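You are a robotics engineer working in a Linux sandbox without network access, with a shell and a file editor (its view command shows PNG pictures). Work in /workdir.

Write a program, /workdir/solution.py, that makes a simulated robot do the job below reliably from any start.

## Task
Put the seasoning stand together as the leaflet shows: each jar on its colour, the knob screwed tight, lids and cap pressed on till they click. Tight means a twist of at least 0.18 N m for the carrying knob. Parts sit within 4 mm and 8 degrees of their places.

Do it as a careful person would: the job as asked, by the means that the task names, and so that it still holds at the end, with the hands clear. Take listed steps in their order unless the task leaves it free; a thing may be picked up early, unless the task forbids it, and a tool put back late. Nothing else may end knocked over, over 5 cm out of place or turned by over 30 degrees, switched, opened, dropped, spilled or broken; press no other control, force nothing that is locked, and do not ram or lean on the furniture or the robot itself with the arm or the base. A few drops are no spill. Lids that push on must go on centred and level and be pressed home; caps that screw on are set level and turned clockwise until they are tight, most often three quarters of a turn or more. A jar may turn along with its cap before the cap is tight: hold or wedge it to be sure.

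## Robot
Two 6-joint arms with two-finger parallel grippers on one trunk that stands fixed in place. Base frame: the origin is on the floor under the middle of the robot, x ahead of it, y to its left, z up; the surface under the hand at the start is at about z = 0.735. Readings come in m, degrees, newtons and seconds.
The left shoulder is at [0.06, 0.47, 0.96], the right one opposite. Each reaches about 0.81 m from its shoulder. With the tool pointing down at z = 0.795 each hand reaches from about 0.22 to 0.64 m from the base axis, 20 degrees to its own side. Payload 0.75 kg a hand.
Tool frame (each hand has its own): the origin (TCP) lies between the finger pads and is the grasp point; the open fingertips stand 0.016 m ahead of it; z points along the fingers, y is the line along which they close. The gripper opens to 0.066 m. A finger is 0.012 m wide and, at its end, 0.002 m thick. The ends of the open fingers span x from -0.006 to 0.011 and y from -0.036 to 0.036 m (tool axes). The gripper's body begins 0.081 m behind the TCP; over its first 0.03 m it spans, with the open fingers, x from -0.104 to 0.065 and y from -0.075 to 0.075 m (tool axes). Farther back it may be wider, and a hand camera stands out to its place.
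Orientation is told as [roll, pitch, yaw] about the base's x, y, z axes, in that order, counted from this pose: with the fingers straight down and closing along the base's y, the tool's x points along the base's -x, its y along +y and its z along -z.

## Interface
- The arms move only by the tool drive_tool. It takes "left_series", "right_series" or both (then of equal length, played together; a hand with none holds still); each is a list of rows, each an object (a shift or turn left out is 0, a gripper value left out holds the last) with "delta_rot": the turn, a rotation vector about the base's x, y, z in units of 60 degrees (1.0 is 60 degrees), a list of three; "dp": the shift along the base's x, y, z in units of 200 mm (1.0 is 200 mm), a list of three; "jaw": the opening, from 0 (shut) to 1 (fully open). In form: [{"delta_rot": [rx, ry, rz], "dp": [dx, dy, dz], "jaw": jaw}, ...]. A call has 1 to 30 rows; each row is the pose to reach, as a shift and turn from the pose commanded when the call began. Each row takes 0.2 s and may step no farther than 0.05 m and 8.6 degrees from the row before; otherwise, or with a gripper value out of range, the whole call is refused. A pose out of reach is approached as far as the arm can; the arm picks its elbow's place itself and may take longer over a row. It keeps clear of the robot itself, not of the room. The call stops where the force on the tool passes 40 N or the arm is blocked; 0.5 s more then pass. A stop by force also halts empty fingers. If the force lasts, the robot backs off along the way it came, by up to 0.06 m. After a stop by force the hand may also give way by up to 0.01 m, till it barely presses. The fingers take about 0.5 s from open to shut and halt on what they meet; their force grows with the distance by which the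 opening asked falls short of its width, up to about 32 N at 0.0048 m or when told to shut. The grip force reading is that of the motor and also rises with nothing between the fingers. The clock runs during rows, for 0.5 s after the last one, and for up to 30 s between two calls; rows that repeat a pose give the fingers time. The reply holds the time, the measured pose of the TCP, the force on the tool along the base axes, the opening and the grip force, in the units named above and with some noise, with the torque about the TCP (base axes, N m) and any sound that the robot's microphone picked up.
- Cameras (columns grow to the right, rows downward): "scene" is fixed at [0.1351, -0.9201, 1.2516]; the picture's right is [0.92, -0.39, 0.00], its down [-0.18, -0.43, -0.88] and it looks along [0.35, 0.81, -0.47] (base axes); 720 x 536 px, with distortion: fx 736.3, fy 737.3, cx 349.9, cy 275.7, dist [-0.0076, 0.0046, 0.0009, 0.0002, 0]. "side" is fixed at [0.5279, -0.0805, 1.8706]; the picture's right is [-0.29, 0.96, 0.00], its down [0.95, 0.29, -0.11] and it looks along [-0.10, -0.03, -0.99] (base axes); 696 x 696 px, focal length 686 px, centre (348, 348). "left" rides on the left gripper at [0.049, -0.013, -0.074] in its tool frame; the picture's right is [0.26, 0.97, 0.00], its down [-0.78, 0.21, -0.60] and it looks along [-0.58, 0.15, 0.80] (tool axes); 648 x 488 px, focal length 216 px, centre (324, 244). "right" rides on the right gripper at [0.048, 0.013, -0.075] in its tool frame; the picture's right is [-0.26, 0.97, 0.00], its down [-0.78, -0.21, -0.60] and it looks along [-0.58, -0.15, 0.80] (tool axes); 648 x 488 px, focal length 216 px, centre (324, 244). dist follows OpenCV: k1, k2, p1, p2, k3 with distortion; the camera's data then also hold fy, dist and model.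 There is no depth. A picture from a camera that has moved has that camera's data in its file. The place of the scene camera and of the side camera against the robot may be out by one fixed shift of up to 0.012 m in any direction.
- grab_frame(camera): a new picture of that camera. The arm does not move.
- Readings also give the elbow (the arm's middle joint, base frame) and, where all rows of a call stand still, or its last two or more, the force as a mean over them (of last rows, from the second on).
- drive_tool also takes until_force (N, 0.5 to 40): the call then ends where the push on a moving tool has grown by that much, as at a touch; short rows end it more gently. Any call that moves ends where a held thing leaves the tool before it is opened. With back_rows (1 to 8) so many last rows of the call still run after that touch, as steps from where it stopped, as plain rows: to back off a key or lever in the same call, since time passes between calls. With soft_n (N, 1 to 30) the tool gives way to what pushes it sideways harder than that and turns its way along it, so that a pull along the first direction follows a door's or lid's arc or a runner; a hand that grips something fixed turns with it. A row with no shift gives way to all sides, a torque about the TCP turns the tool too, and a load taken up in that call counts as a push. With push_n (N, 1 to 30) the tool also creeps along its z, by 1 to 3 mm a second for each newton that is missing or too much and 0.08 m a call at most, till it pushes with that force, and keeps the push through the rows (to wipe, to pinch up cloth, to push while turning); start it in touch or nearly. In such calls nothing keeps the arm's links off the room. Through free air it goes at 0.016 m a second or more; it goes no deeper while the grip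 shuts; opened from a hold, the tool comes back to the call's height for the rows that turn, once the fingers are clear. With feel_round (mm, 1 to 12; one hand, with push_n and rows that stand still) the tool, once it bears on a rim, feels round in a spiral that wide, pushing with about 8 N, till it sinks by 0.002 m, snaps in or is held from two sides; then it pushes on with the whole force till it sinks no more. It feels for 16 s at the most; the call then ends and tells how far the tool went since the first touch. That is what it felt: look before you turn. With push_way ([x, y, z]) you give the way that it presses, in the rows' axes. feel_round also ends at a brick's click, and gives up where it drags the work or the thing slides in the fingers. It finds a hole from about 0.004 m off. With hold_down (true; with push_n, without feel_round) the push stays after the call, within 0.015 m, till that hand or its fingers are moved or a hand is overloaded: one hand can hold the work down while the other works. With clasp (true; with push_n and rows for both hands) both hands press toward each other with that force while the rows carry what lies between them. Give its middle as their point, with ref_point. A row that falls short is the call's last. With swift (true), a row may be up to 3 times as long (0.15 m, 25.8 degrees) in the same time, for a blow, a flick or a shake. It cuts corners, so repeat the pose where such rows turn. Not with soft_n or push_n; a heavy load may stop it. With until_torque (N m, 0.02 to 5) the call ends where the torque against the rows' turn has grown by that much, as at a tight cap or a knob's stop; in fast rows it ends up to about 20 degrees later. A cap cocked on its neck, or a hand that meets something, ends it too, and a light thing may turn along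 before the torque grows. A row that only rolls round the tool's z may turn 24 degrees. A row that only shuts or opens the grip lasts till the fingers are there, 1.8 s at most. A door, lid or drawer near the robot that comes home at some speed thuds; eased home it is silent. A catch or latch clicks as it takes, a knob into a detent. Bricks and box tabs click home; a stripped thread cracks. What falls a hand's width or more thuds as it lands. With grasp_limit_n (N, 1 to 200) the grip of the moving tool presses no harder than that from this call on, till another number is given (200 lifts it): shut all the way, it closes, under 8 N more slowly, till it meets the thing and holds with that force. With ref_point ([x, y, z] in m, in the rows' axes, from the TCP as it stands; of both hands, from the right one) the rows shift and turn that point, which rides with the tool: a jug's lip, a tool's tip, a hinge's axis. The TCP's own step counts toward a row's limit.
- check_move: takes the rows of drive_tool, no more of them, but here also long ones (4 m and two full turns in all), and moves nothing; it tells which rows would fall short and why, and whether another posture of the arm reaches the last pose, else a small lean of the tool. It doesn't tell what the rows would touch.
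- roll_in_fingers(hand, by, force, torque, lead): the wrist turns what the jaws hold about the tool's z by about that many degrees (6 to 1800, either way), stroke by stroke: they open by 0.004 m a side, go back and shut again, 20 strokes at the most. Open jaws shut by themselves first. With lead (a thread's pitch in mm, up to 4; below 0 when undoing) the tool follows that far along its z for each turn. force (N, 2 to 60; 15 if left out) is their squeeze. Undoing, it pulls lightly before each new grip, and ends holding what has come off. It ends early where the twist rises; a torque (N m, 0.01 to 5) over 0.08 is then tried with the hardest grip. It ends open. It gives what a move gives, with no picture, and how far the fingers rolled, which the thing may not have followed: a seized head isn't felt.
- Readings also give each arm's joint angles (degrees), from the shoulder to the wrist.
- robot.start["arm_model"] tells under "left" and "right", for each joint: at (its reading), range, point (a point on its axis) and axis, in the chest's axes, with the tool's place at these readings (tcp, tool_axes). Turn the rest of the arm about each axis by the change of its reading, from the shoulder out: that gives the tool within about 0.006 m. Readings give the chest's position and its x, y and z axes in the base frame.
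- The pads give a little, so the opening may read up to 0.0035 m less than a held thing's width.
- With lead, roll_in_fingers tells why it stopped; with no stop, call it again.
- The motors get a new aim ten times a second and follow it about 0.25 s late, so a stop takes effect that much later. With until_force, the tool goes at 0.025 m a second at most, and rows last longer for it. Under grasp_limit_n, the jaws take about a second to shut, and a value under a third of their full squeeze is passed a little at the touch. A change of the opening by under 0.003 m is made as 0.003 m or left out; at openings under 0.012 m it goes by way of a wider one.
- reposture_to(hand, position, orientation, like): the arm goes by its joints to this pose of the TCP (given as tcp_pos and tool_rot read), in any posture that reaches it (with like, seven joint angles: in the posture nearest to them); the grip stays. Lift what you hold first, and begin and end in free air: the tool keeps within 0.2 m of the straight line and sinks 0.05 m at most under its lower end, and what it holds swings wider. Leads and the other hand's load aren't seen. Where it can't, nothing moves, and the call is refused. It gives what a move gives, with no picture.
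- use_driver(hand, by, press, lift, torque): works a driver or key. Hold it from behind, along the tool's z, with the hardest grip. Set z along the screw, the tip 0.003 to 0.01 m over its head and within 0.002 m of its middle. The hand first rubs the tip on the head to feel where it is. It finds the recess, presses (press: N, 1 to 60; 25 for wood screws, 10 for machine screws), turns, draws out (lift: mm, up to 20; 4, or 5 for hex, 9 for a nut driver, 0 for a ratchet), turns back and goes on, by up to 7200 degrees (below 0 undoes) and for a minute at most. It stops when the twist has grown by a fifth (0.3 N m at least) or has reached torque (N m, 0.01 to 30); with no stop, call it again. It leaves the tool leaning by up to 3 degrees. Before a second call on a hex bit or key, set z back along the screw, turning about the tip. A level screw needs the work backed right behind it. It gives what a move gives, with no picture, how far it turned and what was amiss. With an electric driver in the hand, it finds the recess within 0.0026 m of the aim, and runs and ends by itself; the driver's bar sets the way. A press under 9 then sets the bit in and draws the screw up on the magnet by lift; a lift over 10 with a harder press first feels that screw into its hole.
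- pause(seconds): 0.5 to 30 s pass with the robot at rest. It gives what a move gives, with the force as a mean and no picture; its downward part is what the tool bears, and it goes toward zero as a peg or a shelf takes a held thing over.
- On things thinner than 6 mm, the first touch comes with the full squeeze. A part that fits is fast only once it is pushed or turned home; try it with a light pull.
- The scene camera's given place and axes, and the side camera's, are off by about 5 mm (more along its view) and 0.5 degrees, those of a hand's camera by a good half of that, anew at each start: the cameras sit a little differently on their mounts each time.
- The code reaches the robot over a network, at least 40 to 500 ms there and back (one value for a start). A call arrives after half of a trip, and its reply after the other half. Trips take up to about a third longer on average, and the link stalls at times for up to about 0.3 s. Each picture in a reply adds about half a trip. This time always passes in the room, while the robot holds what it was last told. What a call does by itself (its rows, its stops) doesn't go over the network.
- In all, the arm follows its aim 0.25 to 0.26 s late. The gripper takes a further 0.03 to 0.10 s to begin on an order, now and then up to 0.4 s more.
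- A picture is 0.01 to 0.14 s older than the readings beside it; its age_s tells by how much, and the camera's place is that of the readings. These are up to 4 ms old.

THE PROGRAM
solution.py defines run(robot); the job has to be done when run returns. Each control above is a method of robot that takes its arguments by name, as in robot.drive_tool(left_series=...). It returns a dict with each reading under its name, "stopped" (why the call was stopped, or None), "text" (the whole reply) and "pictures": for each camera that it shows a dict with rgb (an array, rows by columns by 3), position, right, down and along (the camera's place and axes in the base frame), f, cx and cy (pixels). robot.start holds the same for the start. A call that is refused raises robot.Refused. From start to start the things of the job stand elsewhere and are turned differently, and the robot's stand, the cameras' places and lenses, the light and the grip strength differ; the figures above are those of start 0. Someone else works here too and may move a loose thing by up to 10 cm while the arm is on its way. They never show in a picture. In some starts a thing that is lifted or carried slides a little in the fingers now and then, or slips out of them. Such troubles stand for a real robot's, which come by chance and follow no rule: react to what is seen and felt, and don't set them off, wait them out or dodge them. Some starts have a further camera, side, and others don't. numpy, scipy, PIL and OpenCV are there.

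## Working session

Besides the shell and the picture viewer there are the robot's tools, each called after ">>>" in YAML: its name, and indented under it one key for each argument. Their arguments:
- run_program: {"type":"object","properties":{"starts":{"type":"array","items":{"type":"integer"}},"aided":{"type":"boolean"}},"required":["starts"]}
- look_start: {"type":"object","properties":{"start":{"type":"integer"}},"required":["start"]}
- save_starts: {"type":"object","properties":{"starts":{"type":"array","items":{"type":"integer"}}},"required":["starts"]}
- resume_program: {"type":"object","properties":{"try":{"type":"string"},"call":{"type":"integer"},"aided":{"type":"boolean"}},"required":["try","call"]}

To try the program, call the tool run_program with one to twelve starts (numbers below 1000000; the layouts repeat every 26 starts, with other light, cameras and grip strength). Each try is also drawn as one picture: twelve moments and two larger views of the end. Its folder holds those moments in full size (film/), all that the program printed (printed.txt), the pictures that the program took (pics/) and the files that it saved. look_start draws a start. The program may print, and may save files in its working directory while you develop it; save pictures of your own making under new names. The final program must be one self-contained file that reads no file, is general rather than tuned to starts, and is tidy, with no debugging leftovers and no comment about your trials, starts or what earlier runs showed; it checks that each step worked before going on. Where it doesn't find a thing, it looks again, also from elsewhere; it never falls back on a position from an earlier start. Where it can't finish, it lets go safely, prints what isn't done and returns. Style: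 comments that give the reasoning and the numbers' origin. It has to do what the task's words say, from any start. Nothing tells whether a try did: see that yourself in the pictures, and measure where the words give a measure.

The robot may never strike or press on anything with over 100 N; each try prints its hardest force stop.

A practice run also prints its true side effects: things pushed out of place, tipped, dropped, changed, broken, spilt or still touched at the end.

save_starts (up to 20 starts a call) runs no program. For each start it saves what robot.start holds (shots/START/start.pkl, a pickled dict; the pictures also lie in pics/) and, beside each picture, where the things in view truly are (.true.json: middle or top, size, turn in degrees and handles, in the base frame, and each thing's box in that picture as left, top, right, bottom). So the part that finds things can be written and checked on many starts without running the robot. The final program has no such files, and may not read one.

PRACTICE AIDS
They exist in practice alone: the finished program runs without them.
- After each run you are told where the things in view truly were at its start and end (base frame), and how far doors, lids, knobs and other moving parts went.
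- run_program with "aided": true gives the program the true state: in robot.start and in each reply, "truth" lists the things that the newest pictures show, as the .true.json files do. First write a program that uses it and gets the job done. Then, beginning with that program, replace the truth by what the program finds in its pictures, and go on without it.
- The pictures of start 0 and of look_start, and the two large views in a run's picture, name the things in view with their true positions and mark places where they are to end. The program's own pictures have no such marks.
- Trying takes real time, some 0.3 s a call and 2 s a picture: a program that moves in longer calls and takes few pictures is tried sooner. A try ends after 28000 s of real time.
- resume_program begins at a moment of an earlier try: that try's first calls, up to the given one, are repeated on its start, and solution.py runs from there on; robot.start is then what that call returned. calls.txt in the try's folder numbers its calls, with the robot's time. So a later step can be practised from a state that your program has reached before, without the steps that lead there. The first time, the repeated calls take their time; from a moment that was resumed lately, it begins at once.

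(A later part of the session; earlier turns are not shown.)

```bash
cd /workdir && cat src/e_world.py src/f_plan.py
```

```text
# ---------------------------------------------------------------- what the robot knows

class Thing:
    """A part. Its pose is told in the base frame, or in the tool frame while a hand holds it."""

    def __init__(self, name, kind, slot):
        self.name, self.kind, self.slot = name, kind, slot
        self.place, self.holder, self.mouths = None, None, ()
        self.fast, self.alarms = False, 0  # clicked home or screwed tight; how often it seemed to have been moved

    @property
    def pose(self):
        return self.holder.true_pose() @ self.place if self.holder else self.place

    @property
    def middle(self):
        return apply(self.pose, self.kind.middle)

    def seen(self):
        pose = self.pose
        return [(shape, pose) for shape in self.kind.seen]


class World:
    """One Kalman filter over both arms' errors and every part's pose, fed by the hand cameras.

    A part's error is a shift of its middle and a turn, along its own axes.
    """

    def __init__(self, robot):
        self.robot, self.rng = robot, np.random.default_rng(0)
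        self.arms = [Arm(robot, side) for side in ("left", "right")]
        self.left, self.right = self.arms
        size = len(Arm.DOUBT)
        self.left.slot, self.right.slot = np.arange(size), np.arange(size) + size
        self.cov, self.things = np.diag(np.tile(Arm.DOUBT ** 2, 2)), []
        self.bench, self.base, self.plate = self.add("bench", BENCH), self.add("base", BASE), self.add("plate", PLATE)
        self.stand = [self.base]  # what has been put together so far
        for arm in self.arms:
            self.seat_camera(arm, View(robot.start["pictures"][arm.side]))

    def add(self, name, kind):
        self.things.append(Thing(name, kind, np.arange(6) + len(self.cov)))
        self.cov = np.pad(self.cov, (0, 6))
        return self.things[-1]

    def other(self, arm):
        return self.left if arm is self.right else self.right

    def known(self):
        return [thing for thing in self.things if thing.place is not None]

    def seat_camera(self, arm, view):
        """The camera sits a few mm off its given place on the hand; the fingers in its picture tell where."""
        view.pose = arm.given_mount = inverse(forward(arm.side, arm.q)) @ view.pose
        fingers = [(finger_edges(arm.width), np.eye(4))]
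        for shifts in (3.5 * MM, 1 * MM):
            found = fit(view, fingers, [], spread(shifts, 0.2 * DEG), view.eye, self.rng)
            view.pose = inverse(found.motion) @ view.pose
        arm.mount = view.pose

    def tie(self, thing, rates):
        """Let a part's error be this mix of all errors, told about its middle along the base's axes."""
        rows = np.kron(np.eye(2), thing.pose[:3, :3]).T @ rates
        self.cov[thing.slot] = rows @ self.cov
        self.cov[:, thing.slot] = self.cov @ rows.T

    def put(self, thing, pose, cov, on=None):
        """Start afresh with a pose, known against the bench or another part to within cov."""
        thing.holder, thing.place = None, pose
        self.tie(thing, self.rates(on or self.bench, thing.middle))
        self.doubt(thing, cov)

    def hand_over(self, thing, pose, arm):
        """From now on a part rides with an arm."""
        rates = self.rates(thing, thing.middle)
        rates[:, arm.slot] -= arm.true_rates(thing.middle)
        thing.holder, thing.place = arm, inverse(arm.true_pose()) @ pose
        self.tie(thing, rates)

    def doubt(self, thing, cov):
        axes = np.kron(np.eye(2), thing.pose[:3, :3])
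        self.cov[np.ix_(thing.slot, thing.slot)] += axes.T @ cov @ axes

    def jostle(self, amount, angle=None):
        """The base lies loose on the mat: a touch may have slid or turned it, with all that is on it."""
        common = np.zeros((len(self.cov), 6))
        for thing in self.stand:
            common[thing.slot] = np.linalg.inv(self.rates(thing, self.base.middle)[:, thing.slot])
        self.cov += common @ spread([amount, amount, 0], [0, 0, angle or amount / 0.1]) @ common.T

    def loosen(self, thing, amount):
        """Allow for a part having moved by about so much, in the ways that it can."""
        if thing.holder:  # it swings most easily about the line along which the fingers close
            tool = thing.holder.true_pose()
            rates = carry(apply(tool, GRIP_POINT), thing.middle)
            cov = spread([amount, amount / 3, amount], np.array([1, 3, 1]) * DEG * amount / MM, tool[:3, :3])
            self.doubt(thing, rates @ cov @ rates.T)
        elif thing is self.base:
            self.jostle(amount)
        elif thing is self.plate:
            self.doubt(thing, spread(np.array([1, 1, 0.3]) * amount, np.array([0.1, 0.1, 0.5]) * DEG * amount / MM))
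        else:
            self.doubt(thing, spread(amount, 1.3 * DEG * amount / MM))

    def rates(self, thing, pivot):
        """How the errors shift and turn a part about a pivot."""
        rates = np.zeros((6, len(self.cov)))
        rates[:, thing.slot] = carry(thing.middle, pivot) @ np.kron(np.eye(2), thing.pose[:3, :3])
        if thing.holder:
            rates[:, thing.holder.slot] = thing.holder.true_rates(pivot)
        return rates

    def update(self, rates, weight, pull):
        """Take in a measurement of rates @ errors, given as its weight and its weighted value."""
        link = self.cov @ rates.T
        damp = np.linalg.inv(np.eye(len(weight)) + weight @ rates @ link)
        step = link @ damp @ pull
        self.cov = self.cov - link @ damp @ weight @ link.T
        self.cov = (self.cov + self.cov.T) / 2
        for arm in self.arms:
            arm.errors = arm.errors + step[arm.slot]
        for thing in self.known():
            thing.place = thing.place @ nudge(step[thing.slot], thing.kind.middle)

    def age(self, arm):
        """The part of the joints' errors that goes with the posture fades as the arm moves on."""
        kept = np.exp(-0.5 * (np.linalg.norm(arm.q - arm.looked_from) / (20 * DEG)) ** 2) * 0.99
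        local = arm.slot[Arm.LOCAL]
        self.cov[local] *= kept
        self.cov[:, local] *= kept
        self.cov[local, local] += (1 - kept ** 2) * Arm.DOUBT[Arm.LOCAL] ** 2
        arm.errors[Arm.LOCAL] *= kept
        arm.looked_from = arm.q

    def picture(self, arm):
        view = View(self.robot.grab_frame(camera=arm.side)["pictures"][arm.side])
        arm.refine(view.pose @ inverse(arm.given_mount), 0.02 * DEG)
        self.age(arm)
        view.arm, view.pose = arm, arm.true_pose() @ arm.mount
        view.fingers = [(hull, inverse(arm.mount)) for hull in finger_hulls(arm.width)]
        return view

    def covers(self, view, thing):
        """The camera's own fingers and the other parts, as far as they may stand in front of a part."""
        found = view.covers()
        way = thing.middle - view.eye
        for other in self.known():
            to = other.middle - view.eye
            aside = np.linalg.norm(to - way * np.clip(to @ way / (way @ way), 0, 1))
            if other is not thing and aside < other.kind.reach + thing.kind.reach:
                found += other.seen()
        return found

    def against(self, view, thing, pivot):
        """How the errors move a part against a camera."""
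        rates = self.rates(thing, pivot)
        rates[:, view.arm.slot] -= view.arm.true_rates(pivot)
        return rates

    def accept(self, view, found, rates, floor):
        """Take in a fit; however many edges it rests on, it counts as no surer than floor."""
        soften = np.linalg.inv(np.eye(6) + found.weight @ floor)
        self.update(rates, soften @ found.weight, soften @ found.pull)
        view.pose = view.arm.true_pose() @ view.arm.mount

    def measure(self, view, thing, bold=True):
        """Fit a part's edges in a picture and, if half of them are there, take the fit in.

        It may have slid, been pushed or been moved. So wider fits are tried too, and win if they are clearly better.
        """
        pivot = view.eye if thing is self.bench else thing.middle
        rates, covers = self.against(view, thing, pivot), self.covers(view, thing)
        floor = spread(0.15 * MM, 0.08 * DEG if thing.kind in (BENCH, BASE, PLATE) else 0.3 * DEG)
        before, options = self.cov, []
        for amount, price in ((0, 0), (2 * MM, 0.06), (6 * MM, 0.13)):
            self.cov = before.copy()
            self.loosen(thing, amount)
            found = fit(view, thing.seen(), covers, 1.5 * rates @ self.cov @ rates.T + floor, pivot, self.rng)
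            options.append((found.share - price, amount, found, self.cov))
            if not bold or found.count < 25 or max(options)[0] > 0.8 - 2 * price:
                break
        worth, amount, found, cov = max(options)
        self.cov = cov if worth >= 0.5 else before
        if worth >= 0.5:
            self.accept(view, found, rates, floor)
        return found._replace(share=worth)

    def find_camera(self, view, marks):
        """A camera that may be degrees off would lock on to wrong edges of a single thing: fit all the marks as one."""
        rates, floor = self.against(view, self.bench, view.eye), spread(2 * MM, 0.4 * DEG)
        cov = 1.5 * rates @ self.cov @ rates.T
        if np.trace(cov[3:, 3:]) < (1.5 * DEG) ** 2:
            return True
        solids = [solid for thing in marks for solid in thing.seen()]
        found = max((fit(view, solids, view.covers(), cov + floor, view.eye, self.rng) for _ in range(8)),
                    key=lambda found: found.share)
        if found.share > 0.65:
            self.accept(view, found, rates, floor)
        return found.share > 0.65

    def look(self, arm, *things):
        """Take a picture, place the camera by the big flat things, and measure these parts. Gives the picture."""
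        view = self.picture(arm)
        marks = [thing for thing in (self.base, self.plate, self.bench) if not thing.holder]
        view.placed = self.find_camera(view, marks)
        view.fits = {thing: self.measure(view, thing, thing in things)
                     for thing in dict.fromkeys([*(marks if view.placed else ()), *things])}
        return view


# ---------------------------------------------------------------- keeping clear and choosing grips

FAR = 30 * MM  # clearances are told up to this
OVER_ALL = MAT_TOP + 100 * MM  # higher than any loose part, wherever someone may have put it


def distance_to(kind, pose, points):
    """How far points are from a part."""
    local, found = apply(inverse(pose), points), np.full(len(points), 1.0)
    for shape, (low, high) in zip(kind.solid, kind.boxes):
        near = np.flatnonzero(((local > low - 2 * FAR) & (local < high + 2 * FAR)).all(1))
        if len(near):
            found[near] = np.minimum(found[near], shape.distance(local[near]))
    return found


def clearance(world, poses, balls, skip=()):
    """For each of a stack of poses, how far the balls that ride with it stay from the table and the parts."""
    points = apply(poses, balls[:, :3])
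    flat = points.reshape(-1, 3)
    found = flat[:, 2] - TABLE_TOP
    low, high = flat.min(0) - 2 * FAR, flat.max(0) + 2 * FAR
    for thing in world.known():
        middle = thing.middle
        if thing not in skip and np.linalg.norm(middle - middle.clip(low, high)) < thing.kind.reach:
            found = np.minimum(found, distance_to(thing.kind, thing.pose, flat))
    return np.minimum((found.reshape(points.shape[:-1]) - balls[:, 3]).min(-1), FAR)


def load_balls(thing, place):
    points = apply(place, thing.kind.skin)
    return np.c_[points, np.zeros(len(points))]


def timed(side, corners, pace=30 * MM):
    """Rows along straight stretches between postures, starting and ending gently."""
    fine = np.vstack([np.linspace(a, b, 25)[:-1] for a, b in zip(corners, corners[1:])] + [corners[-1]])
    poses = forward(side, fine)
    turns = Rotation.from_matrix(poses[1:, :3, :3] @ np.swapaxes(poses[:-1, :3, :3], 1, 2)).magnitude()
    # A row may turn by 8.6 degrees; 6.5 leaves room for the lead that friction takes.
    steps = np.maximum(np.linalg.norm(np.diff(poses[:, :3, 3], axis=0), axis=1) / pace, turns / (6.5 * DEG))
    run = np.r_[0, np.cumsum(steps + 1e-9)]
    count = int(np.ceil(run[-1] + 1.2))
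    speeds = np.minimum(np.minimum(np.arange(count), np.arange(count)[::-1]) * 0.6 + 0.4, 1)
    marks = np.cumsum(speeds) / speeds.sum() * run[-1]
    return np.array([np.interp(marks, run, joint) for joint in fine.T]).T


def raised(arm, q, height):
    """A posture swung up about the shoulder till the tool is at that height; it never runs out of reach."""
    q = q.copy()
    for _ in range(3):
        position = arm.true_pose(q)[:3, 3]
        swung = max(height - position[2], 0) / np.linalg.norm((position - SHOULDERS[arm.side])[:2])
        q[1] -= swung
        q[4] = min(q[4] + swung * np.cos(q[3]), HIGHEST[4])
    return q


def route(world, arm, goal):
    """The corners of the lowest way to a posture that keeps the hand and its load clear of everything."""
    balls = hand_balls(max(arm.width, arm.opening))
    if arm.held:
        balls = np.vstack([balls, load_balls(arm.held, arm.held.place)])
    ends = arm.true_pose(np.array([arm.q, goal]))
    tight, options, lowest = clearance(world, ends, balls, [arm.held]), [], ends[:, 2, 3].min()
    if np.linalg.norm(ends[0, :2, 3] - ends[1, :2, 3]) > 60 * MM:
        lowest = max(lowest, OVER_ALL + (ends[:, None, 2, 3] - apply(ends, balls[:, :3])[..., 2] + balls[:, 3]).max())
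    for rise in np.array([0, 15, 40, 70, 100, 140, 180]) * MM:
        corners = [arm.q, *(raised(arm, q, lowest + rise) for q in (arm.q, goal)), goal]
        path = timed(arm.side, corners, 12 * MM)
        poses = arm.true_pose(path)
        # The arm trails its aim by up to 15 mm on the way; near the ends it is slow and may come nearer.
        wanted = np.minimum(20 * MM, (tight + 0.25 * np.linalg.norm(poses[:, None, :3, 3] - ends[:, :3, 3], axis=2)).min(1))
        short = (wanted - np.minimum(clearance(world, poses, balls, [arm.held]), off_trunk(arm.side, path) + 5 * MM)).max()
        if short < 1.5 * MM:
            return corners
        options.append((short, rise, corners))
    return min(options, key=lambda option: option[:2])[2]


def travel(world, arm, pose):
    """Go to a true pose through free air."""
    return arm.follow(timed(arm.side, route(world, arm, arm.joints_for(pose))))


def glide(arm, *corners, pace=8 * MM, **options):
    """Go through true poses in straight lines."""
    poses = [arm.true_pose()]
    for corner in corners:
        start, step = poses[-1], difference(corner, poses[-1])
        count = int(max(np.linalg.norm(step[:3]) / pace, np.linalg.norm(step[3:]) / (4 * DEG))) + 1
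        poses += [nudge(step * k / count, start[:3, 3]) @ start for k in range(1, count + 1)]
    return arm.follow(arm.joints_for(np.array(poses[1:])), **options)


def miss_at(arm, pose, point):
    """How a point of the tool frame, and the tool's axes, are off from where a true pose would have them."""
    now = arm.true_pose()
    return np.r_[apply(pose, point) - apply(now, point), difference(pose, now)[3:]]


def inch(arm, pose, point, within, pace=6 * MM, **options):
    """One small move that brings a point of the tool frame to its place, as near as friction lets it.

    The three big joints move in jumps, so they stay put where the wrist can make up for them.
    """
    scale, now = np.r_[np.ones(3) * within, [1.0 * DEG] * 3], arm.true_pose()
    miss = miss_at(arm, pose, point) / scale
    rates = carry(now[:3, 3], apply(now, point)) @ jacobian(arm.side, arm.q) / scale[:, None]
    choices = []
    for used in itertools.product((0, 1), repeat=3):
        free = np.r_[used, 1, 1, 1]
        step = np.linalg.lstsq(rates * free, miss, rcond=1e-6)[0] * free
        if (np.abs(step) >= LEAST_STEP * free)[:3].all():
            choices.append((((miss - rates @ step) ** 2).sum() + ((rates * LANDING * free) ** 2).sum(), used, step))
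    step = min(choices)[2]
    count = int(max(np.linalg.norm(miss[:3] * scale[:3]) / pace, np.abs(step).max() / (3 * DEG))) + 1
    return arm.follow([arm.q + step * k / count for k in range(1, count + 1)], **options)


def settle(arm, pose, point=GRIP_POINT, within=1.2 * MM, tries=6, **options):
    """Creep up on a pose till a point of the tool frame is within so much (x, y, z) of its place."""
    for left in range(tries, -1, -1):
        miss = miss_at(arm, pose, point)
        if (np.abs(miss[:3]) < within).all() and np.linalg.norm(miss[3:]) < 1.6 * DEG:
            return True
        if not left or inch(arm, pose, point, within, **options):
            return False
```

```bash
cd /workdir && cat src/g_grip.py src/h_hand.py
```

```text
# ---------------------------------------------------------------- choosing grips
# Neither arm reaches everything, and parts may lie on their side. So a part may have to be set down
# on the way, and taken again differently or by the other hand.

# The tool's pose in the part's frame, the width between the fingers, and what speaks against it.
Grip = namedtuple("Grip", "pose width cost")
SPINS = frame(rot_z(np.arange(24) * 15 * DEG))
HOVER = 10 * MM
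NO_WAY = 100  # the cost of what can't be done; it grows on with how much is missing


class Mouth(namedtuple("Mouth", "on point play")):
    """An opening on a thing that a part's foot has to find, and the play round the foot in it (mm)."""

    @property
    def place(self):
        return apply(self.on.pose, np.array(self.point) * MM)


class Spot:
    """A pose on another thing, the mouths that a part's foot passes on its way there, and how far it may fall."""

    def __init__(self, on, offset, mouths=(), fall=0.0):
        self.on, self.offset, self.mouths, self.fall = on, offset, mouths, fall

    @property
    def seat(self):
        return self.on.pose @ self.offset

    @property
    def pose(self):
        return shift(0, 0, self.fall) @ self.seat

    @property
    def lift(self):
        """How far the part has to rise to be free."""
        return max([mouth.place[2] - self.pose[2, 3] for mouth in self.mouths] + [15 * MM]) + HOVER

    def holds(self, thing):
        """Whether a part sits here, with a little to spare of the 4 mm and 8 degrees that are allowed."""
        seat = self.seat
        return (not thing.holder and angle_between(thing.pose[:3, 2], seat[:3, 2]) < 7 * DEG
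                and np.linalg.norm(thing.pose[:3, 3] - seat[:3, 3]) < 3.8 * MM)


def stand_off(tools, share=1.0):
    """The way from a grip to where the hand is free: half of it back along the fingers, half straight up."""
    return shift(0, 0, max(share - 0.5, 0) * 50 * MM) @ tools @ shift(0, 0, -min(share, 0.5) * 46 * MM)


def grips_of(kind, places, pitches=(*range(-70, -40, 4), *range(-35, 36, 7), *range(42, 71, 4))):
    """Grips at (point, bearing of the pitch, width, cost), at each pitch at which the hand clears the part."""
    found = []
    for point, bearing, width, cost in places:
        for pitch in pitches:
            pose = pointing(np.array(point) * MM, bearing * DEG, pitch * DEG) @ shift(*-GRIP_POINT)
            balls = hand_balls((width + 6) * MM)
            if all((distance_to(kind, np.eye(4), apply(stand_off(pose, share), balls[:, :3])) - balls[:, 3]).min() > 0.5 * MM
                   for share in (0, 0.75)):
                # A camera that looks down a tall part's axis sees neither its foot nor how it leans.
                aside = np.linalg.norm(apply(pose, [49 * MM, 0, -74 * MM])[:2]) / MM
                blind = kind.height / (20 * MM) * np.exp(-(aside / (width / 2 + 8)) ** 6)
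                found.append(Grip(pose, width * MM, cost + blind + (pitch / 90) ** 2))
    return found


def on_axis(*places):
    return [((0, 0, height), 0, width, cost) for height, width, cost in places]


GRIPS = {
    SPACER: grips_of(SPACER, on_axis((19, 22, 0))),
    KNOB: grips_of(KNOB, on_axis((79, 33.6, 0), (50, 15.6, 0.2)), range(-90, 91, 10)),
    JAR: grips_of(JAR, on_axis((58, 50, 0), (42, 50, 0.1), (65, 50, 0.3))),
    LID: grips_of(LID, on_axis((19.5, 14.2, 0))),
    POT: grips_of(POT, on_axis((55, 25.5, 0), (66, 22.7, 0.3))),
    CAP: grips_of(CAP, on_axis((12.5, 30, 0))),
    SPOON: grips_of(SPOON, [((0, 0, 61), bearing, 12, 0) for bearing in range(0, 360, 15)], range(-27, 64, 9)),
    # The plate is taken between a jar's hole and its end: from that far out it can be turned finely on the stud.
    PLATE: grips_of(PLATE, [((x, y, 4), bearing, 42.5, 0) for x in (-35, 35) for y in (-103.7, 103.7)
                            for bearing in (0, 180)], range(-45, 46, 5)),
}


def spins_of(kind):
    return SPINS[:1] if kind in (PLATE, SPOON) else SPINS


def squared(kind, pose):
    """A round part's pose, spun about its axis so that one of its grips closes level."""
    if kind in (PLATE, SPOON):
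        return pose
    axis = pose[:3, 2]
    across = unit(np.cross(axis, UP if abs(axis[2]) < 0.995 else [1, 0, 0]))
    return frame(np.array([np.cross(across, axis), across, axis]).T, pose[:3, 3])


def posture_costs(arm, tools, lift):
    """What speaks against the arm taking each pose, lifting from it and backing off."""
    q = arm.joints_for(np.stack([tools, shift(0, 0, lift) @ tools, stand_off(tools, 0.5)]))
    room = np.minimum(leeway(q).min(0), (off_trunk(arm.side, q[0]) - 15 * MM) * DEG / (3 * MM))
    bend = (q[..., 2] - CRANK).min(0).clip(DEG)
    tilt = np.arccos(-tools[..., 2, 2].clip(-1, 1))
    # A nearly straight elbow or wrist magnifies the motors' tremor.
    cost = ((tilt / (60 * DEG)) ** 2 + (22 * DEG / bend) ** 2 + (9 * DEG / q[..., 4].min(0).clip(DEG)) ** 2
            + 0.3 * (q[0, ..., 5] / (90 * DEG)) ** 2 + 0.3 * (q[0, ..., 3] / (45 * DEG)) ** 2
            + 1.5 * np.exp(-room.clip(0) / (4 * DEG)))
    return np.where(room > 0, cost, NO_WAY - 10 * room / DEG)


def crowding(world, thing, tools, width, spot):
    """What the neighbours have against each tool pose, and the opening that suits it best."""
    stations = np.stack([stand_off(tools, share) for share in (0, 0.25, 0.5, 1)], 1)
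    lifted = frame(pos=np.outer([0.4, 1], [0, 0, spot.lift])) @ tools[:, None]
    loaded = clearance(world, lifted, hand_balls(width), [thing]).min(1)
    costs, openings = [], np.minimum(width + np.array([16, 9]) * MM, FULLY_OPEN)
    for opening, narrow in zip(openings, (0, 0.25)):
        room = np.minimum(clearance(world, stations, hand_balls(opening), [thing]).min(1), loaded)
        costs.append(np.where(room > 1 * MM, narrow + (4.5 * MM / room.clip(1 * MM)) ** 2, NO_WAY - 10 * room / MM))
    return np.min(costs, 0), openings[np.argmin(costs, 0)]


def best_hold(world, thing, arm, grip, spot):
    """The cost of a grip at a spot, with the tool's pose in the part's frame and the opening."""
    poses = spins_of(thing.kind) @ grip.pose
    costs = posture_costs(arm, spot.pose @ poses, spot.lift)
    order, best = np.argsort(costs), (np.inf, poses[0], FULLY_OPEN)
    for batch in (order[:3], order[3:9], order[9:]):
        if len(batch) and costs[batch[0]] < best[0] - 0.2:
            more, openings = crowding(world, thing, spot.pose @ poses[batch], grip.width, spot)
            k = np.argmin(costs[batch] + more)
            best = min(best, (costs[batch[k]] + more[k], poses[batch[k]], openings[k]), key=lambda hold: hold[0])
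    return best


def plan_move(world, thing, goal, barred=()):
    """The cheapest chain of up to three moves to the goal; grips that have failed count as dearer.

    Gives the first move (arm, grip, opening, where to) and the chain's cost. The neighbours are costly to
    check, so that is done only for the chain that seems best, till the best is one that has been checked.
    """
    choices = [(arm, grip) for arm in world.arms for grip in GRIPS[thing.kind]]
    tools = spins_of(thing.kind) @ np.array([grip.pose for grip in GRIPS[thing.kind]])[:, None]
    own = np.array([grip.cost + 1.5 + 3 * barred.count((arm, id(grip))) for arm, grip in choices])
    spots, holds = [Spot(thing, inverse(thing.pose) @ squared(thing.kind, thing.pose), thing.mouths), goal], {}
    costs = np.zeros((0, len(choices)))
    for lap in range(2):
        costs = np.vstack([costs] + [np.concatenate([posture_costs(arm, spot.pose @ tools, spot.lift).min(1)
                                                     for arm in world.arms]) for spot in spots[len(costs):]])
        while True:
            edges = (costs[:, None] + costs[None] + own).min(2)
            np.fill_diagonal(edges, 0)
            chains = edges[0][:, None] + edges + edges[:, 1]
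            a, b = np.unravel_index(chains.argmin(), chains.shape)
            chain = list(dict.fromkeys([0, a, b, 1]))
            moves = [(i, j, np.argmin(costs[i] + costs[j] + own)) for i, j in zip(chain, chain[1:])]
            unchecked = [(k, g) for i, j, g in moves for k in (i, j) if (k, g) not in holds]
            if not unchecked or chains[a, b] > 0.8 * NO_WAY:
                break
            for k, g in unchecked:
                holds[k, g] = best_hold(world, thing, *choices[g], spots[k])
                costs[k, g] = holds[k, g][0]
        if chains[a, b] < 4.5 or lap:
            break
        spots += free_holes(world, thing) if thing.kind is SPOON else parking_spots(world, thing)
    if chains[a, b] > 0.8 * NO_WAY:
        return Move(*[None] * 5, NO_WAY)
    (_, j, g), (arm, grip) = moves[0], choices[moves[0][2]]
    return Move(arm, grip, inverse(thing.pose) @ spots[0].pose @ holds[0, g][1], holds[0, g][2], spots[j], chains[a, b])


Move = namedtuple("Move", "arm grip tool opening to cost")


def stand_hole(world, at, plays):
    """A place in the stand: through the plate, into the base."""
    return Spot(world.base, shift(*np.r_[at, FLOOR] * MM),
                (Mouth(world.plate, (*at, 5), plays[0]), Mouth(world.base, (*at, BASE_TOP), plays[1])), 3 * MM)


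def collar(world, at):
    return Spot(world.bench, shift(*np.r_[at, 0] * MM), (Mouth(world.bench, (*at, 15.5), 1.0),), 3 * MM)


def free_holes(world, thing):
    """A spoon can't stand by itself; it is handed on by way of an empty hole or collar."""
    spots = [stand_hole(world, at, (1.6, 0.7)) for at in SPOON_HOLES] + [collar(world, at) for at in COLLARS]
    return [spot for spot in spots if min(np.linalg.norm((other.pose - spot.pose)[:2, 3]) for other in world.known()) > 20 * MM]


def parking_spots(world, thing):
    """Free places on the bare table between the robot and the mat."""
    found = []
    ways = [np.eye(3)]
    if thing.pose[2, 2] < 0.5:
        ways += [rot_z(bearing * DEG) @ rot_y(np.arccos(thing.pose[2, 2])) for bearing in range(0, 360, 45)]
    for x, y, rot in itertools.product((0.29, 0.335), np.arange(-0.24, 0.25, 0.06), ways):
        points = apply(frame(rot), thing.kind.skin - thing.kind.middle)
        pose = frame(rot, [x, y, TABLE_TOP - points[:, 2].min()]) @ shift(*-thing.kind.middle)
        others = [other for other in world.known() if other is not thing]
        if min(distance_to(other.kind, other.pose, apply(pose, thing.kind.skin)).min() for other in others) > 20 * MM:
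            found.append(Spot(world.bench, inverse(world.bench.pose) @ squared(thing.kind, pose)))
    return found


# ---------------------------------------------------------------- taking and setting down

class Missed(Exception):
    """Something didn't go as planned; the parts that it names have to be looked for again."""

    def __init__(self, why, *lost):
        super().__init__(why)
        self.lost = lost


def feel_load(arm):
    if arm.held and arm.width < max(arm.held_width - 7 * MM, arm.held_width / 2):
        raise Missed(f"the {arm.held.name} slipped out of the fingers", arm.held)


def free_move(world, arm, pose):
    stopped = travel(world, arm, pose)
    feel_load(arm)
    if stopped and "reach" not in stopped:
        raise Missed(f"the {arm.side} hand met something on its way")


def rest(world, arm):
    """Out of the other hand's way, high over the arm's own end of the table."""
    pose = pointing([0.27, world.bench.pose[1, 3] + np.sign(SHOULDERS[arm.side][1]) * 0.38, 0.99], 0, 0)
    if np.linalg.norm(difference(pose, arm.true_pose())[:3]) > 30 * MM:
        free_move(world, arm, pose)


def check(world, arm, *things):
    """Look at parts, which have to be about where they are expected as far as they are in sight."""
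    feel_load(arm)
    view = world.look(arm, *things)
    lost = [thing for thing in things if view.fits[thing].share < 0.5 and view.fits[thing].count >= 12]
    if lost:
        raise Missed(f"the {lost[0].name} isn't seen where it was", *lost)
    return view


def mind_neighbours(world, view, point):
    """Before the hand goes down among loose parts, see that they still stand where they stood."""
    moved = []
    for other in world.known()[3:]:
        if not (other in world.stand or other.holder or other in view.fits) and np.linalg.norm(other.middle - point) < 0.14:
            world.loosen(other, 1 * MM)
            found = world.measure(view, other)
            if found.count > 25 and found.share < 0.35 and other.alarms < 2:
                other.alarms += 1
                moved.append(other)
    if moved:
        raise Missed(f"the {moved[0].name} has been moved", *moved)


def back_off(arm):
    glide(arm, *(stand_off(arm.true_pose(), share) for share in (0.5, 1)))


def take(world, thing, move):
    """Come up to a part along the fingers, looking on the way, grip it and lift it free."""
    arm = move.arm

    def tool(share=0.0):
        return stand_off(thing.pose @ move.tool, share)

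    rest(world, world.other(arm))
    arm.opening = move.opening
    free_move(world, arm, tool(1))
    world.loosen(thing, 0.5 * MM)
    mind_neighbours(world, check(world, arm, thing), thing.middle)
    for share in (0.5, 0):
        glide(arm, tool(share))
        check(world, arm, thing)
    settle(arm, tool())
    lift = Spot(thing, np.eye(4), thing.mouths).lift
    arm.grip(0)
    if abs(arm.width - move.grip.width) > 6 * MM:
        arm.grip(move.opening)
        back_off(arm)
        raise Missed(f"the fingers didn't close on the {thing.name} as they should", thing)
    # The fingers have pushed the part to their middle.
    pose = arm.true_pose()
    aside = apply(inverse(pose) @ tool(), GRIP_POINT)[1]
    world.hand_over(thing, frame(pos=-aside * pose[:3, 1]) @ thing.pose, arm)
    world.doubt(thing, spread(0.8 * MM, 1 * DEG))
    if thing in world.stand:
        world.stand.remove(thing)
    if any(mouth.on in world.stand for mouth in thing.mouths):
        world.jostle(1 * MM)
    arm.held, arm.held_width, arm.held_opening = thing, arm.width, move.opening
    arm.drive.weigh(0.6)
    glide(arm, shift(0, 0, lift) @ pose)
    world.loosen(thing, 1 * MM)
    check(world, arm, thing)
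    thing.mouths = ()


class Carry:
    """A part in a hand on its way to a spot."""

    def __init__(self, world, thing, spot):
        self.world, self.thing, self.arm, self.spot = world, thing, thing.holder, spot
        grip = Grip(inverse(thing.place), self.arm.held_width + 1 * MM, 0)
        self.cost, hold, self.opening = best_hold(world, thing, self.arm, grip, spot)
        self.spin = hold @ thing.place

    def tool(self, foot):
        """The tool's pose that has the part square to its spot, with its foot at a point."""
        return frame((self.spot.pose @ self.spin)[:3, :3], foot) @ inverse(self.thing.place)

    def look(self, shaken=0.15 * MM):
        world = self.world
        world.loosen(self.thing, shaken)
        others = [thing for thing in (world.base, self.spot.on) if thing in world.stand and self.spot.on in world.stand]
        if others:
            world.jostle(shaken / 2)
        if self.spot.on.kind in (JAR, POT):
            world.loosen(self.spot.on, shaken / 3)
        return check(world, self.arm, *others, self.thing)

    def move(self, foot, within, **options):
        inch(self.arm, self.tool(foot), self.thing.place[:3, 3], np.array([within, within, 1.5 * MM]), **options)
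        feel_load(self.arm)

    def approach(self):
        free_move(self.world, self.arm, self.tool(self.spot.pose[:3, 3] + self.spot.lift * UP))
        mind_neighbours(self.world, self.look(1 * MM), self.spot.pose[:3, 3])

    def hover(self, mouth, aside):
        """Hold the foot just over a mouth, as nearly centred as the play calls for."""
        within = max(0.6, 0.55 * mouth.play) * MM
        for _ in range(3):
            settle(self.arm, self.tool(mouth.place + aside + 3 * MM * UP), self.thing.place[:3, 3],
                   np.array([within, within, 1.4 * MM]), tries=3)
            self.look()
            if np.linalg.norm((self.thing.pose[:3, 3] - mouth.place - aside)[:2]) < within + 0.3 * MM:
                return

    def enter(self, mouth):
        """Bring the foot into a mouth. The arm is too coarse to be sure of that, so it pecks till it is in."""
        def depth():
            return mouth.place[2] - self.thing.pose[2, 3]

        first = mouth.place
        for attempt in range(14):
            aside = 0.1 * MM * attempt * rot_z(2.4 * attempt)[0]  # an ever wider spiral
            self.hover(mouth, aside)
            for deep in (4 * MM, 6.5 * MM):
                self.move(mouth.place + aside - deep * UP, 0.5 * MM, pace=2.5 * MM, touching=True)
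                if not 0.5 * MM < depth() < 4 * MM:
                    break
            self.look(0.7 * MM)
            if depth() > 3 * MM:
                return
            glide(self.arm, self.tool(mouth.place + 3.5 * MM * UP), touching=True)
            if np.linalg.norm(mouth.place - first) > 10 * MM:
                break
        raise Missed(f"the {self.thing.name} doesn't go in")

    def lower(self):
        for _ in range(2):
            if self.thing.pose[2, 3] - self.spot.pose[2, 3] > 1 * MM:
                glide(self.arm, self.tool(self.spot.pose[:3, 3]), pace=6 * MM, touching=True)
        feel_load(self.arm)

    def press(self):
        """Push straight down, ever harder, till it clicks. Gives whether it did."""
        arm, foot = self.arm, self.thing.place[:3, 3]
        q, clicks, start = arm.q, arm.clicks, self.thing.pose[:2, 3]
        for force in range(6, 35, 4):  # such fits take 5 to 25 N
            stopped = arm.push(q, foot, -force * UP)
            if stopped or arm.clicks > clicks or np.linalg.norm(self.thing.pose[:2, 3] - start) > 4 * MM:
                break
        arm.push(q, foot, 0 * UP)
        return arm.clicks > clicks

    def let_go(self):
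        world, arm, thing, spot = self.world, self.arm, self.thing, self.spot
        pose = spot.seat @ self.spin
        if not spot.mouths:
            pose[:2, 3] = thing.pose[:2, 3]
        arm.grip(self.opening)
        arm.drive.weigh(0)
        world.put(thing, pose, spread(0.8 * MM, (0.5 if thing is world.plate else 1.2) * DEG), spot.on)
        arm.held, thing.mouths = None, spot.mouths
        if spot.on in world.stand:
            world.stand.append(thing)
            world.jostle(0.5 * MM)
        back_off(arm)
        check(world, arm, *[world.base][:thing in world.stand], thing)

    def set_down(self):
        """Take the part to its spot and leave it there; one that goes on a jar or the pot is pressed home."""
        clicks = self.arm.clicks
        self.approach()
        for mouth in self.spot.mouths:
            self.enter(mouth)
        self.lower()
        if self.spot.on.kind in (JAR, POT):
            for _ in range(3):
                if self.arm.clicks > clicks or self.press():
                    break
                self.look(1 * MM)
                self.move(self.spot.pose[:3, 3], 0.5 * MM, touching=True)
            self.thing.fast = self.arm.clicks > clicks
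        self.let_go()
```

```bash
cd /workdir && cat src/i_screw.py src/j_find.py
```

```text
# ---------------------------------------------------------------- screwing the knob

LEAD = 1 * MM  # an M6 thread
TWIST = 0.25  # N m: safely over the 0.18 that is asked


class Wrench:
    """A hand that turns the knob stroke by stroke. It can't reach there upright, so it swings round the stud."""
    OPENING = 47 * MM

    def __init__(self, world, knob):
        self.world, self.knob = world, knob
        self.home = world.base.pose[:2, 3]
        spins, options = np.arange(-180, 180, 10) * DEG, []
        for arm, grip in itertools.product(world.arms, GRIPS[KNOB]):
            if grip.width > 30 * MM and abs(grip.pose[2, 2]) > 0.7:
                tools = shift(*self.home, MAT_TOP + PLATE_TOP * MM) @ frame(rot_z(spins)) @ grip.pose
                costs = posture_costs(arm, tools, 5 * MM)
                for first, count in itertools.product(range(len(spins)), range(5, 17)):
                    worst = np.take(costs, range(first, first + count), mode="wrap").max()
                    options.append((worst + 16 / count, spins[first], (count - 1) * 10 * DEG, arm, grip))
        _, self.low, span, self.arm, self.grip = min(options, key=lambda option: option[0])
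        self.high = self.low + span

    def tool(self, angle):
        """The hand draws the base back toward where it lay, or it would creep away over the strokes."""
        stud = self.world.base.pose[:2, 3]
        return frame(rot_z(angle), [*stud + np.clip(self.home - stud, -1 * MM, 1 * MM), self.knob.pose[2, 3]]) @ self.grip.pose

    def sweep(self, start, end, step, press=0.0, **options):
        angles = np.linspace(start, end, int(abs(end - start) / step) + 2)[1:]
        poses = shift(0, 0, -press) @ np.array([self.tool(angle) for angle in angles])
        return self.arm.follow(self.arm.joints_for(poses), **options)

    def angle(self):
        spin, middle = (self.arm.true_pose() @ inverse(self.grip.pose))[:3, :3], (self.low + self.high) / 2
        return middle + wrap(np.arctan2(spin[1, 0], spin[0, 0]) - middle)

    def stroke(self):
        """Grip, turn clockwise, let go and look. Gives whether the twist rose."""
        world, arm, knob = self.world, self.arm, self.knob
        if self.angle() < self.high - 5 * DEG:
            self.sweep(self.angle(), self.high, 6 * DEG)
        settle(arm, self.tool(self.high), tries=3)
        arm.grip(0)
        # The loose base turns along from 0.3 N m on. So the last turns are slow, and press it onto the mat.
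        late = knob.pose[2, 3] - MAT_TOP < (PLATE_TOP + 2) * MM
        stopped = self.sweep(self.high, self.low, (3 if late else 6) * DEG, (7 if late else 1) * MM,
                             touching=True, until_torque=TWIST)
        sunk = LEAD * (self.high - self.angle()) / (2 * np.pi)
        arm.grip(self.OPENING)
        knob.place = shift(0, 0, -sunk) @ knob.place
        world.doubt(knob, spread(0.15 * MM, 0.1 * DEG))
        world.doubt(world.plate, spread(0.1 * MM, [0, 0, 0.2 * DEG]))
        world.jostle(2 * MM if stopped else 1 * MM, 4 * DEG if stopped else 0.6 * DEG)
        check(world, arm, world.base, knob)
        return bool(stopped) and "torque" in stopped


def screw(world, knob):
    """Turn the knob down till the twist rises at the very start of a stroke, just as it did in the one before."""
    wrench, was_tight = Wrench(world, knob), False
    arm = wrench.arm
    rest(world, world.other(arm))
    arm.opening = wrench.OPENING
    free_move(world, arm, stand_off(wrench.tool(wrench.high)))
    check(world, arm, knob)
    glide(arm, *(stand_off(wrench.tool(wrench.high), share) for share in (0.5, 0)))
    for _ in range(int(10 * 2 * np.pi / (wrench.high - wrench.low))):  # six turns should do
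        tight = wrench.stroke()
        if tight and was_tight and wrench.high - wrench.angle() < 25 * DEG:
            knob.fast = True
            break
        was_tight = tight
    back_off(arm)


# ---------------------------------------------------------------- finding things

def grid(x0, x1, y0, y1, step):
    return np.array([(x, y, 0) for x in np.arange(x0, x1, step) for y in np.arange(y0, y1, step)])


def outline_scores(view, solids, motions, most, covers=()):
    """How well the solids' edges lie on the picture's after each of many small motions, and the share in sight."""
    points, tangents = visible_edges(view, solids, covers, most=most)
    if len(points) < 8:
        return np.zeros((2, len(motions)))
    along = view.project(points + 1e-4 * tangents) - view.project(points)
    ways = np.round(np.arctan2(along[:, 1], along[:, 0]) / (np.pi / 8)).astype(int) % 8
    pixels = view.project(apply(motions, points))
    x, y = np.moveaxis((pixels + 0.5).clip(0, view.size - 1).astype(int), -1, 0)
    shown = view.shows(pixels)
    return (view.edge_map[y, x, ways] * shown).sum(1) / (shown.sum(1) + 4), shown.mean(1)


def find_bench(view):
    """The mat's pose in the scene camera's picture, wherever it lies within the arms' reach."""
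    best = []
    for angle in np.arange(-6, 7, 2) * DEG:
        pose, shifts = frame(rot_z(angle), [0.48, 0, MAT_TOP]), frame(pos=grid(-0.12, 0.12, -0.3, 0.3, 5 * MM))
        scores = np.prod(outline_scores(view, [(shape, pose) for shape in BENCH.seen + BASE.seen], shifts, 150), 0)
        best.append((scores.max(), shifts[scores.argmax()] @ pose))
    return max(best, key=lambda found: found[0])[1]


# A part's colour as log(R/G), log(B/G) and log(G), each less the mat's in the same picture, which takes out
# the camera's cast; then the radius and height (mm) of a ring of points that lie within that colour.
TINTS = {"spoon": (0.53, -0.49, -0.3, 3, 45), "plate": (0.38, -0.42, 0.3, 9, 5), "pot": (-0.49, 0.49, -0.5, 6, 35),
         "cap": (0.37, -0.85, 0, 7, 12), "pickle": (0.05, -0.47, 0.1, 12, 30), "chilli": (0.72, -0.26, -0.2, 12, 30),
         "sugar": (0.24, 0.09, 0.5, 12, 30), "lid": (0.25, 0.14, -0.1, 19, 9), "knob": (0.56, -0.09, -0.4, 8, 78),
         "peanut": (0.38, -0.19, 0.2, 12, 30), "spacer": (0.42, -0.28, 0.1, 7, 20)}


def ground(world, places, skip):
    """The height of what a part would lie on at each place."""
    heights = np.full(len(places), TABLE_TOP)
    for thing in {world.bench, world.base, world.plate} - {skip}:
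        slab, local = thing.kind.seen[0], apply(inverse(thing.pose), places)
        over = ((local > slab.low) & (local < slab.high))[:, :2].all(1)
        heights[over] = np.maximum(heights[over], thing.pose[2, 3] + slab.high[2])
    return heights


class Search:
    """Looks for a part in pictures taken from several sides: by its colour first, then by its outline."""

    def __init__(self, world, views, thing):
        self.world, self.views, self.thing, self.kind = world, views, thing, thing.kind
        *tint, radius, height = TINTS[thing.name.split()[0]]
        self.ring = circle(0, 0, height * MM, radius * MM)[::max(3, int(radius)), :3]
        self.colours = [self.colour_map(view, tint) for view in views]
        self.others = [other for other in world.known() if other is not thing]

    def colour_map(self, view, tint):
        logs = np.log(view.smooth + 4)
        logs = np.dstack([logs[..., 0] - logs[..., 1], logs[..., 2] - logs[..., 1], logs[..., 1]])
        mat = apply(self.world.bench.pose, grid(-0.08, 0.19, -0.41, 0.41, 10 * MM))
        mat = view.project(mat[ground(self.world, mat, None) < MAT_TOP + 5 * MM])
        mat = view.pick(logs, mat[view.shows(mat)])
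        # Of what lies there, the greener half is mat for sure.
        off = logs - np.median(mat[mat[:, 0] <= np.median(mat[:, 0])], 0) - tint
        return np.exp(-0.5 * ((off / [0.14, 0.12 + 0.15 * abs(tint[1]), 0.9]) ** 2).sum(2))

    def colour(self, poses):
        """How well the colour suits each pose in each picture, and how much that picture counts."""
        points, found = apply(poses, self.ring), []
        for view, colours in zip(self.views, self.colours):
            pixels = view.project(points)
            shown = view.shows(pixels).mean(1)
            near = (0.25 / np.linalg.norm(points[:, 0] - view.eye, axis=1)).clip(0, 1) ** 2
            found.append([view.pick(colours, pixels).mean(1), near * shown ** 2])
        return np.moveaxis(found, 1, 0)

    def scores(self, pose, motions, covered=False):
        colours, weights = self.colour(motions @ pose)
        outlines = np.zeros(colours.shape)
        for k in np.argsort(-weights.mean(1))[:5]:
            covers = [solid for other in self.others if covered for solid in other.seen()]
            outlines[k], shown = outline_scores(self.views[k], [(shape, pose) for shape in self.kind.seen], motions, 30, covers)
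            weights[k] *= shown
        weights *= outlines != 0
        return (weights * outlines * (0.25 + colours)).sum(0) / (weights.sum(0) + 0.3)

    def resting(self):
        """The ways in which the part may rest, each with its middle over the origin and its lowest point at zero."""
        rots = [np.eye(3)] if self.kind is not PLATE else list(rot_z(np.arange(-40, 41, 4) * DEG))
        if self.kind not in (LID, PLATE):
            rots += list(rot_z(np.arange(0, 360, 20) * DEG) @ rot_y(np.pi / 2))
        poses = frame(np.array(rots)) @ shift(*-self.kind.middle)
        poses[:, 2, 3] -= apply(poses, self.kind.skin)[..., 2].min(1)
        return poses

    def free(self, middles, margin):
        """Which of these places no other part takes up. One of the same kind would be found a second time."""
        return np.min([distance_to(other.kind, other.pose, middles) - (other.kind is self.kind) * 3 * MM
                       for other in self.others], 0) > margin

    def candidates(self, places):
        places[:, 2] = ground(self.world, places, self.thing)
        found = []
        for pose in self.resting():
            free = self.free(places + apply(pose, self.kind.middle), 2 * MM)
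            colours, weights = self.colour(frame(pos=places[free]) @ pose)
            likely = places[free][(colours * weights).sum(0) > 0.3 * weights.sum(0) + 0.02]
            # An outline hardly changes within 60 mm, so the places share it tile by tile.
            tiles = np.floor(likely[:, :2] / (60 * MM)) @ [1, 100]
            for tile in np.unique(tiles):
                here = likely[tiles == tile]
                middle = here.mean(0)
                scores = self.scores(shift(*middle) @ pose, frame(pos=here - middle))
                found.append((scores.max(), shift(*here[scores.argmax()]) @ pose))
        return sorted(found, key=lambda candidate: -candidate[0])

    def refine(self, pose, grounded=True):
        """Random tries round a pose, ever closer: the part may also lean on the mat's edge."""
        for size in (1, 1, 0.6, 0.35, 0.2):
            steps = self.world.rng.normal(size=(200, 6)) * size * np.r_[[2.5 * MM] * 3, [6 * DEG] * 3]
            steps[0], middle = 0, apply(pose, self.kind.middle)
            motions = frame(Rotation.from_rotvec(steps[:, 3:]).as_matrix(), middle + steps[:, :3]) @ shift(*-middle)
            if grounded:  # it has to touch the ground, and would rather have its middle low
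                points = apply(motions @ pose, self.kind.skin)
                under = ground(self.world, points.reshape(-1, 3), self.thing).reshape(points.shape[:2])
                motions[:, 2, 3] -= (points[..., 2] - under).min(1)
            scores = self.scores(pose, motions, covered=True) - 4 * grounded * (apply(motions, middle)[:, 2] - middle[2])
            pose = motions[scores.argmax()] @ pose
        return scores.max(), pose

    def right_way_round(self, pose):
        """A lying jar's contents look alike from both ends; the empty neck of the glass tells where its mouth is.

        The spacer is alike at both ends, and easier to stand up if its top lies toward the robot.
        """
        def neck(pose):
            outlines, shown = np.array([outline_scores(view, [(NECK, pose)], np.eye(4)[None], 60, [(JAR.seen[0], pose)])
                                        for view in self.views])[..., 0].T
            weights = self.colour(pose[None])[1][:, 0] * shown * (outlines != 0)
            return outlines @ weights / (weights.sum() + 0.1)

        if pose[2, 2] > 0.5 or self.kind not in (JAR, SPACER):
            return pose
        other = pose @ frame(rot_y(np.pi), [0, 0, self.kind.seen[0].profile[:, 1].sum()])
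        return max(pose, other, key=neck if self.kind is JAR else lambda pose: -pose[0, 2])

    def best(self, places, hints=()):
        """The score and pose of the likeliest find among these places, or at one of the poses hinted at."""
        found = [self.refine(pose) for _, pose in self.candidates(places)[:6]] + [self.refine(pose, False) for pose in hints]
        found = [(score, pose) for score, pose in found if self.free(apply(pose, self.kind.middle)[None], 0)]
        score, pose = max(found, key=lambda find: find[0], default=(0, np.eye(4)))
        return score, self.right_way_round(pose)


def viewpoint(world, point, away):
    """The arm and pose that point at a place from so far away with least strain. There the fingers don't hide it."""
    options = []
    for arm in world.arms:
        way = point - SHOULDERS[arm.side]
        poses = np.array([pointing(point, np.arctan2(way[1], way[0]) * share, tilt * DEG) @ shift(0, 0, -away)
                          for share in (0.4, 0.7, 1) for tilt in range(0, 51, 5)])
        costs = posture_costs(arm, poses, 0) + np.where(clearance(world, poses, hand_balls(FULLY_OPEN)) < FAR, 9, 0)
        options.append((costs.min(), arm.side, arm, poses[costs.argmin()]))
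    return min(options)[2:]


def look_round(world, places, away=0.2):
    """Pictures of places on the bench (x, y in mm) from above, all placed by the bench as it is known in the end."""
    places = np.clip(places, [-190, -450], [130, 300]) * MM
    stations, views = [viewpoint(world, apply(world.bench.pose, [x, y, 0]), away) for x, y in places], []
    for arm in dict.fromkeys(arm for arm, _ in stations):
        rest(world, world.other(arm))
        arm.opening = FULLY_OPEN
        for pose in (pose for user, pose in stations if user is arm):
            free_move(world, arm, pose)
            view = world.look(arm)
            if view.placed:
                views.append((view, inverse(world.bench.pose) @ view.pose))
    for view, pose in views:
        view.pose = world.bench.pose @ pose
    return [view for view, _ in views]


# A picture shows about 180 by 400 mm of the table clear of the fingers, so these show every place at least twice.
# Each arm begins where the base or the plate is in sight, which place its camera best.
STATIONS = [(-40, -60), (-40, 140), (-40, 300), (110, 260), (130, 90), (130, -80), (130, -240), (130, -400), (0, -400),
            (0, -240), (-140, -400), (-140, -260), (-140, -120), (-140, 40)]
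SURE = 0.31  # the score of a find: true ones reach 0.33 to 0.6, look-alikes 0.3 at the most


def locate(world, thing, views, places, hints=()):
    """Search pictures for a part and, if it is there, note its pose. Gives whether it was found."""
    score, pose = Search(world, views, thing).best(places, hints)
    if thing.kind is JAR and score > 0.2 and pose[2, 2] < 0.5:  # its glass shows only from close by
        middle, axis = apply(inverse(world.bench.pose), apply(pose, JAR.middle))[:2] / MM, pose[:2, 2]
        close = look_round(world, [middle + reach * axis - [15, 0] for reach in (-45, 0, 45)], 0.14)
        score, pose = Search(world, close, thing).best(grid(-0.03, 0.03, -0.03, 0.03, 4 * MM) + apply(pose, JAR.middle))
    if score > SURE:
        world.put(thing, pose, spread(2.5 * MM, (1 if thing is world.plate else 3) * DEG))
    return score > SURE


def whole_table(world):
    return apply(world.bench.pose, grid(-0.23, 0.25, -0.56, 0.44, 4 * MM))


def find_again(world, thing, spots=()):
    """Look for a part round where it was last, then everywhere. It may also be in or on top of one of the spots."""
    was, mouths = thing.pose, thing.mouths
    hints = [was] + [shift(0, 0, up) @ spot.seat for spot in spots for up in (0, 9.5 * MM)]
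    middle, near = thing.middle, grid(-0.15, 0.15, -0.15, 0.15, 4 * MM)
    thing.holder, thing.place, thing.mouths = None, was if thing is world.plate else None, ()
    if thing in world.stand:
        world.stand.remove(thing)
    places = apply(inverse(world.bench.pose), middle)[:2] / MM + [(-70, -60), (50, -60), (50, 60), (-70, 60)]
    if (locate(world, thing, look_round(world, places), near + middle, hints)
            or locate(world, thing, look_round(world, STATIONS), whole_table(world), hints)):
        for pose, passed in [(was, mouths)] + [(spot.seat, spot.mouths) for spot in spots]:
            if passed and np.linalg.norm((thing.pose - pose)[:2, 3]) < 6 * MM:
                thing.mouths = passed
        if any(mouth.on in world.stand for mouth in thing.mouths):
            world.stand.append(thing)
    return thing.place is not None


def survey(world):
    """Find the bench, then every part. The most striking ones come first, so the plainer can't be taken for them."""
    bench = world.bench
    bench.place = find_bench(View(world.robot.start["pictures"]["scene"]))
    world.doubt(bench, spread([20 * MM, 20 * MM, 0], [0, 0, 1 * DEG]))
    world.put(world.base, bench.pose, spread([3 * MM, 3 * MM, 0], [0, 0, 1 * DEG]))
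    world.put(world.plate, bench.pose @ shift(*np.array(RAILS) * MM), spread([3 * MM, 3 * MM, 0.5 * MM], [0, 0, 1 * DEG]))
    for k, at in enumerate(COLLARS):
        spoon, spot = world.add(f"spoon {k + 1}", SPOON), collar(world, at)
        world.put(spoon, spot.seat, spread([0.7 * MM, 0.7 * MM, 0.3 * MM], [1.5 * DEG, 1.5 * DEG, 4 * DEG]))
        spoon.mouths = spot.mouths
    kinds = {"pot": POT, "cap": CAP, "pickle jar": JAR, "chilli jar": JAR, "sugar jar": JAR,
             **{f"lid {k + 1}": LID for k in range(4)}, "knob": KNOB, "peanut jar": JAR, "spacer": SPACER}
    missing = [world.add(name, kind) for name, kind in kinds.items()]
    for away in (0.2, 0.16):
        if missing:
            views = look_round(world, STATIONS, away)
            missing = [thing for thing in missing if not locate(world, thing, views, whole_table(world))]
```

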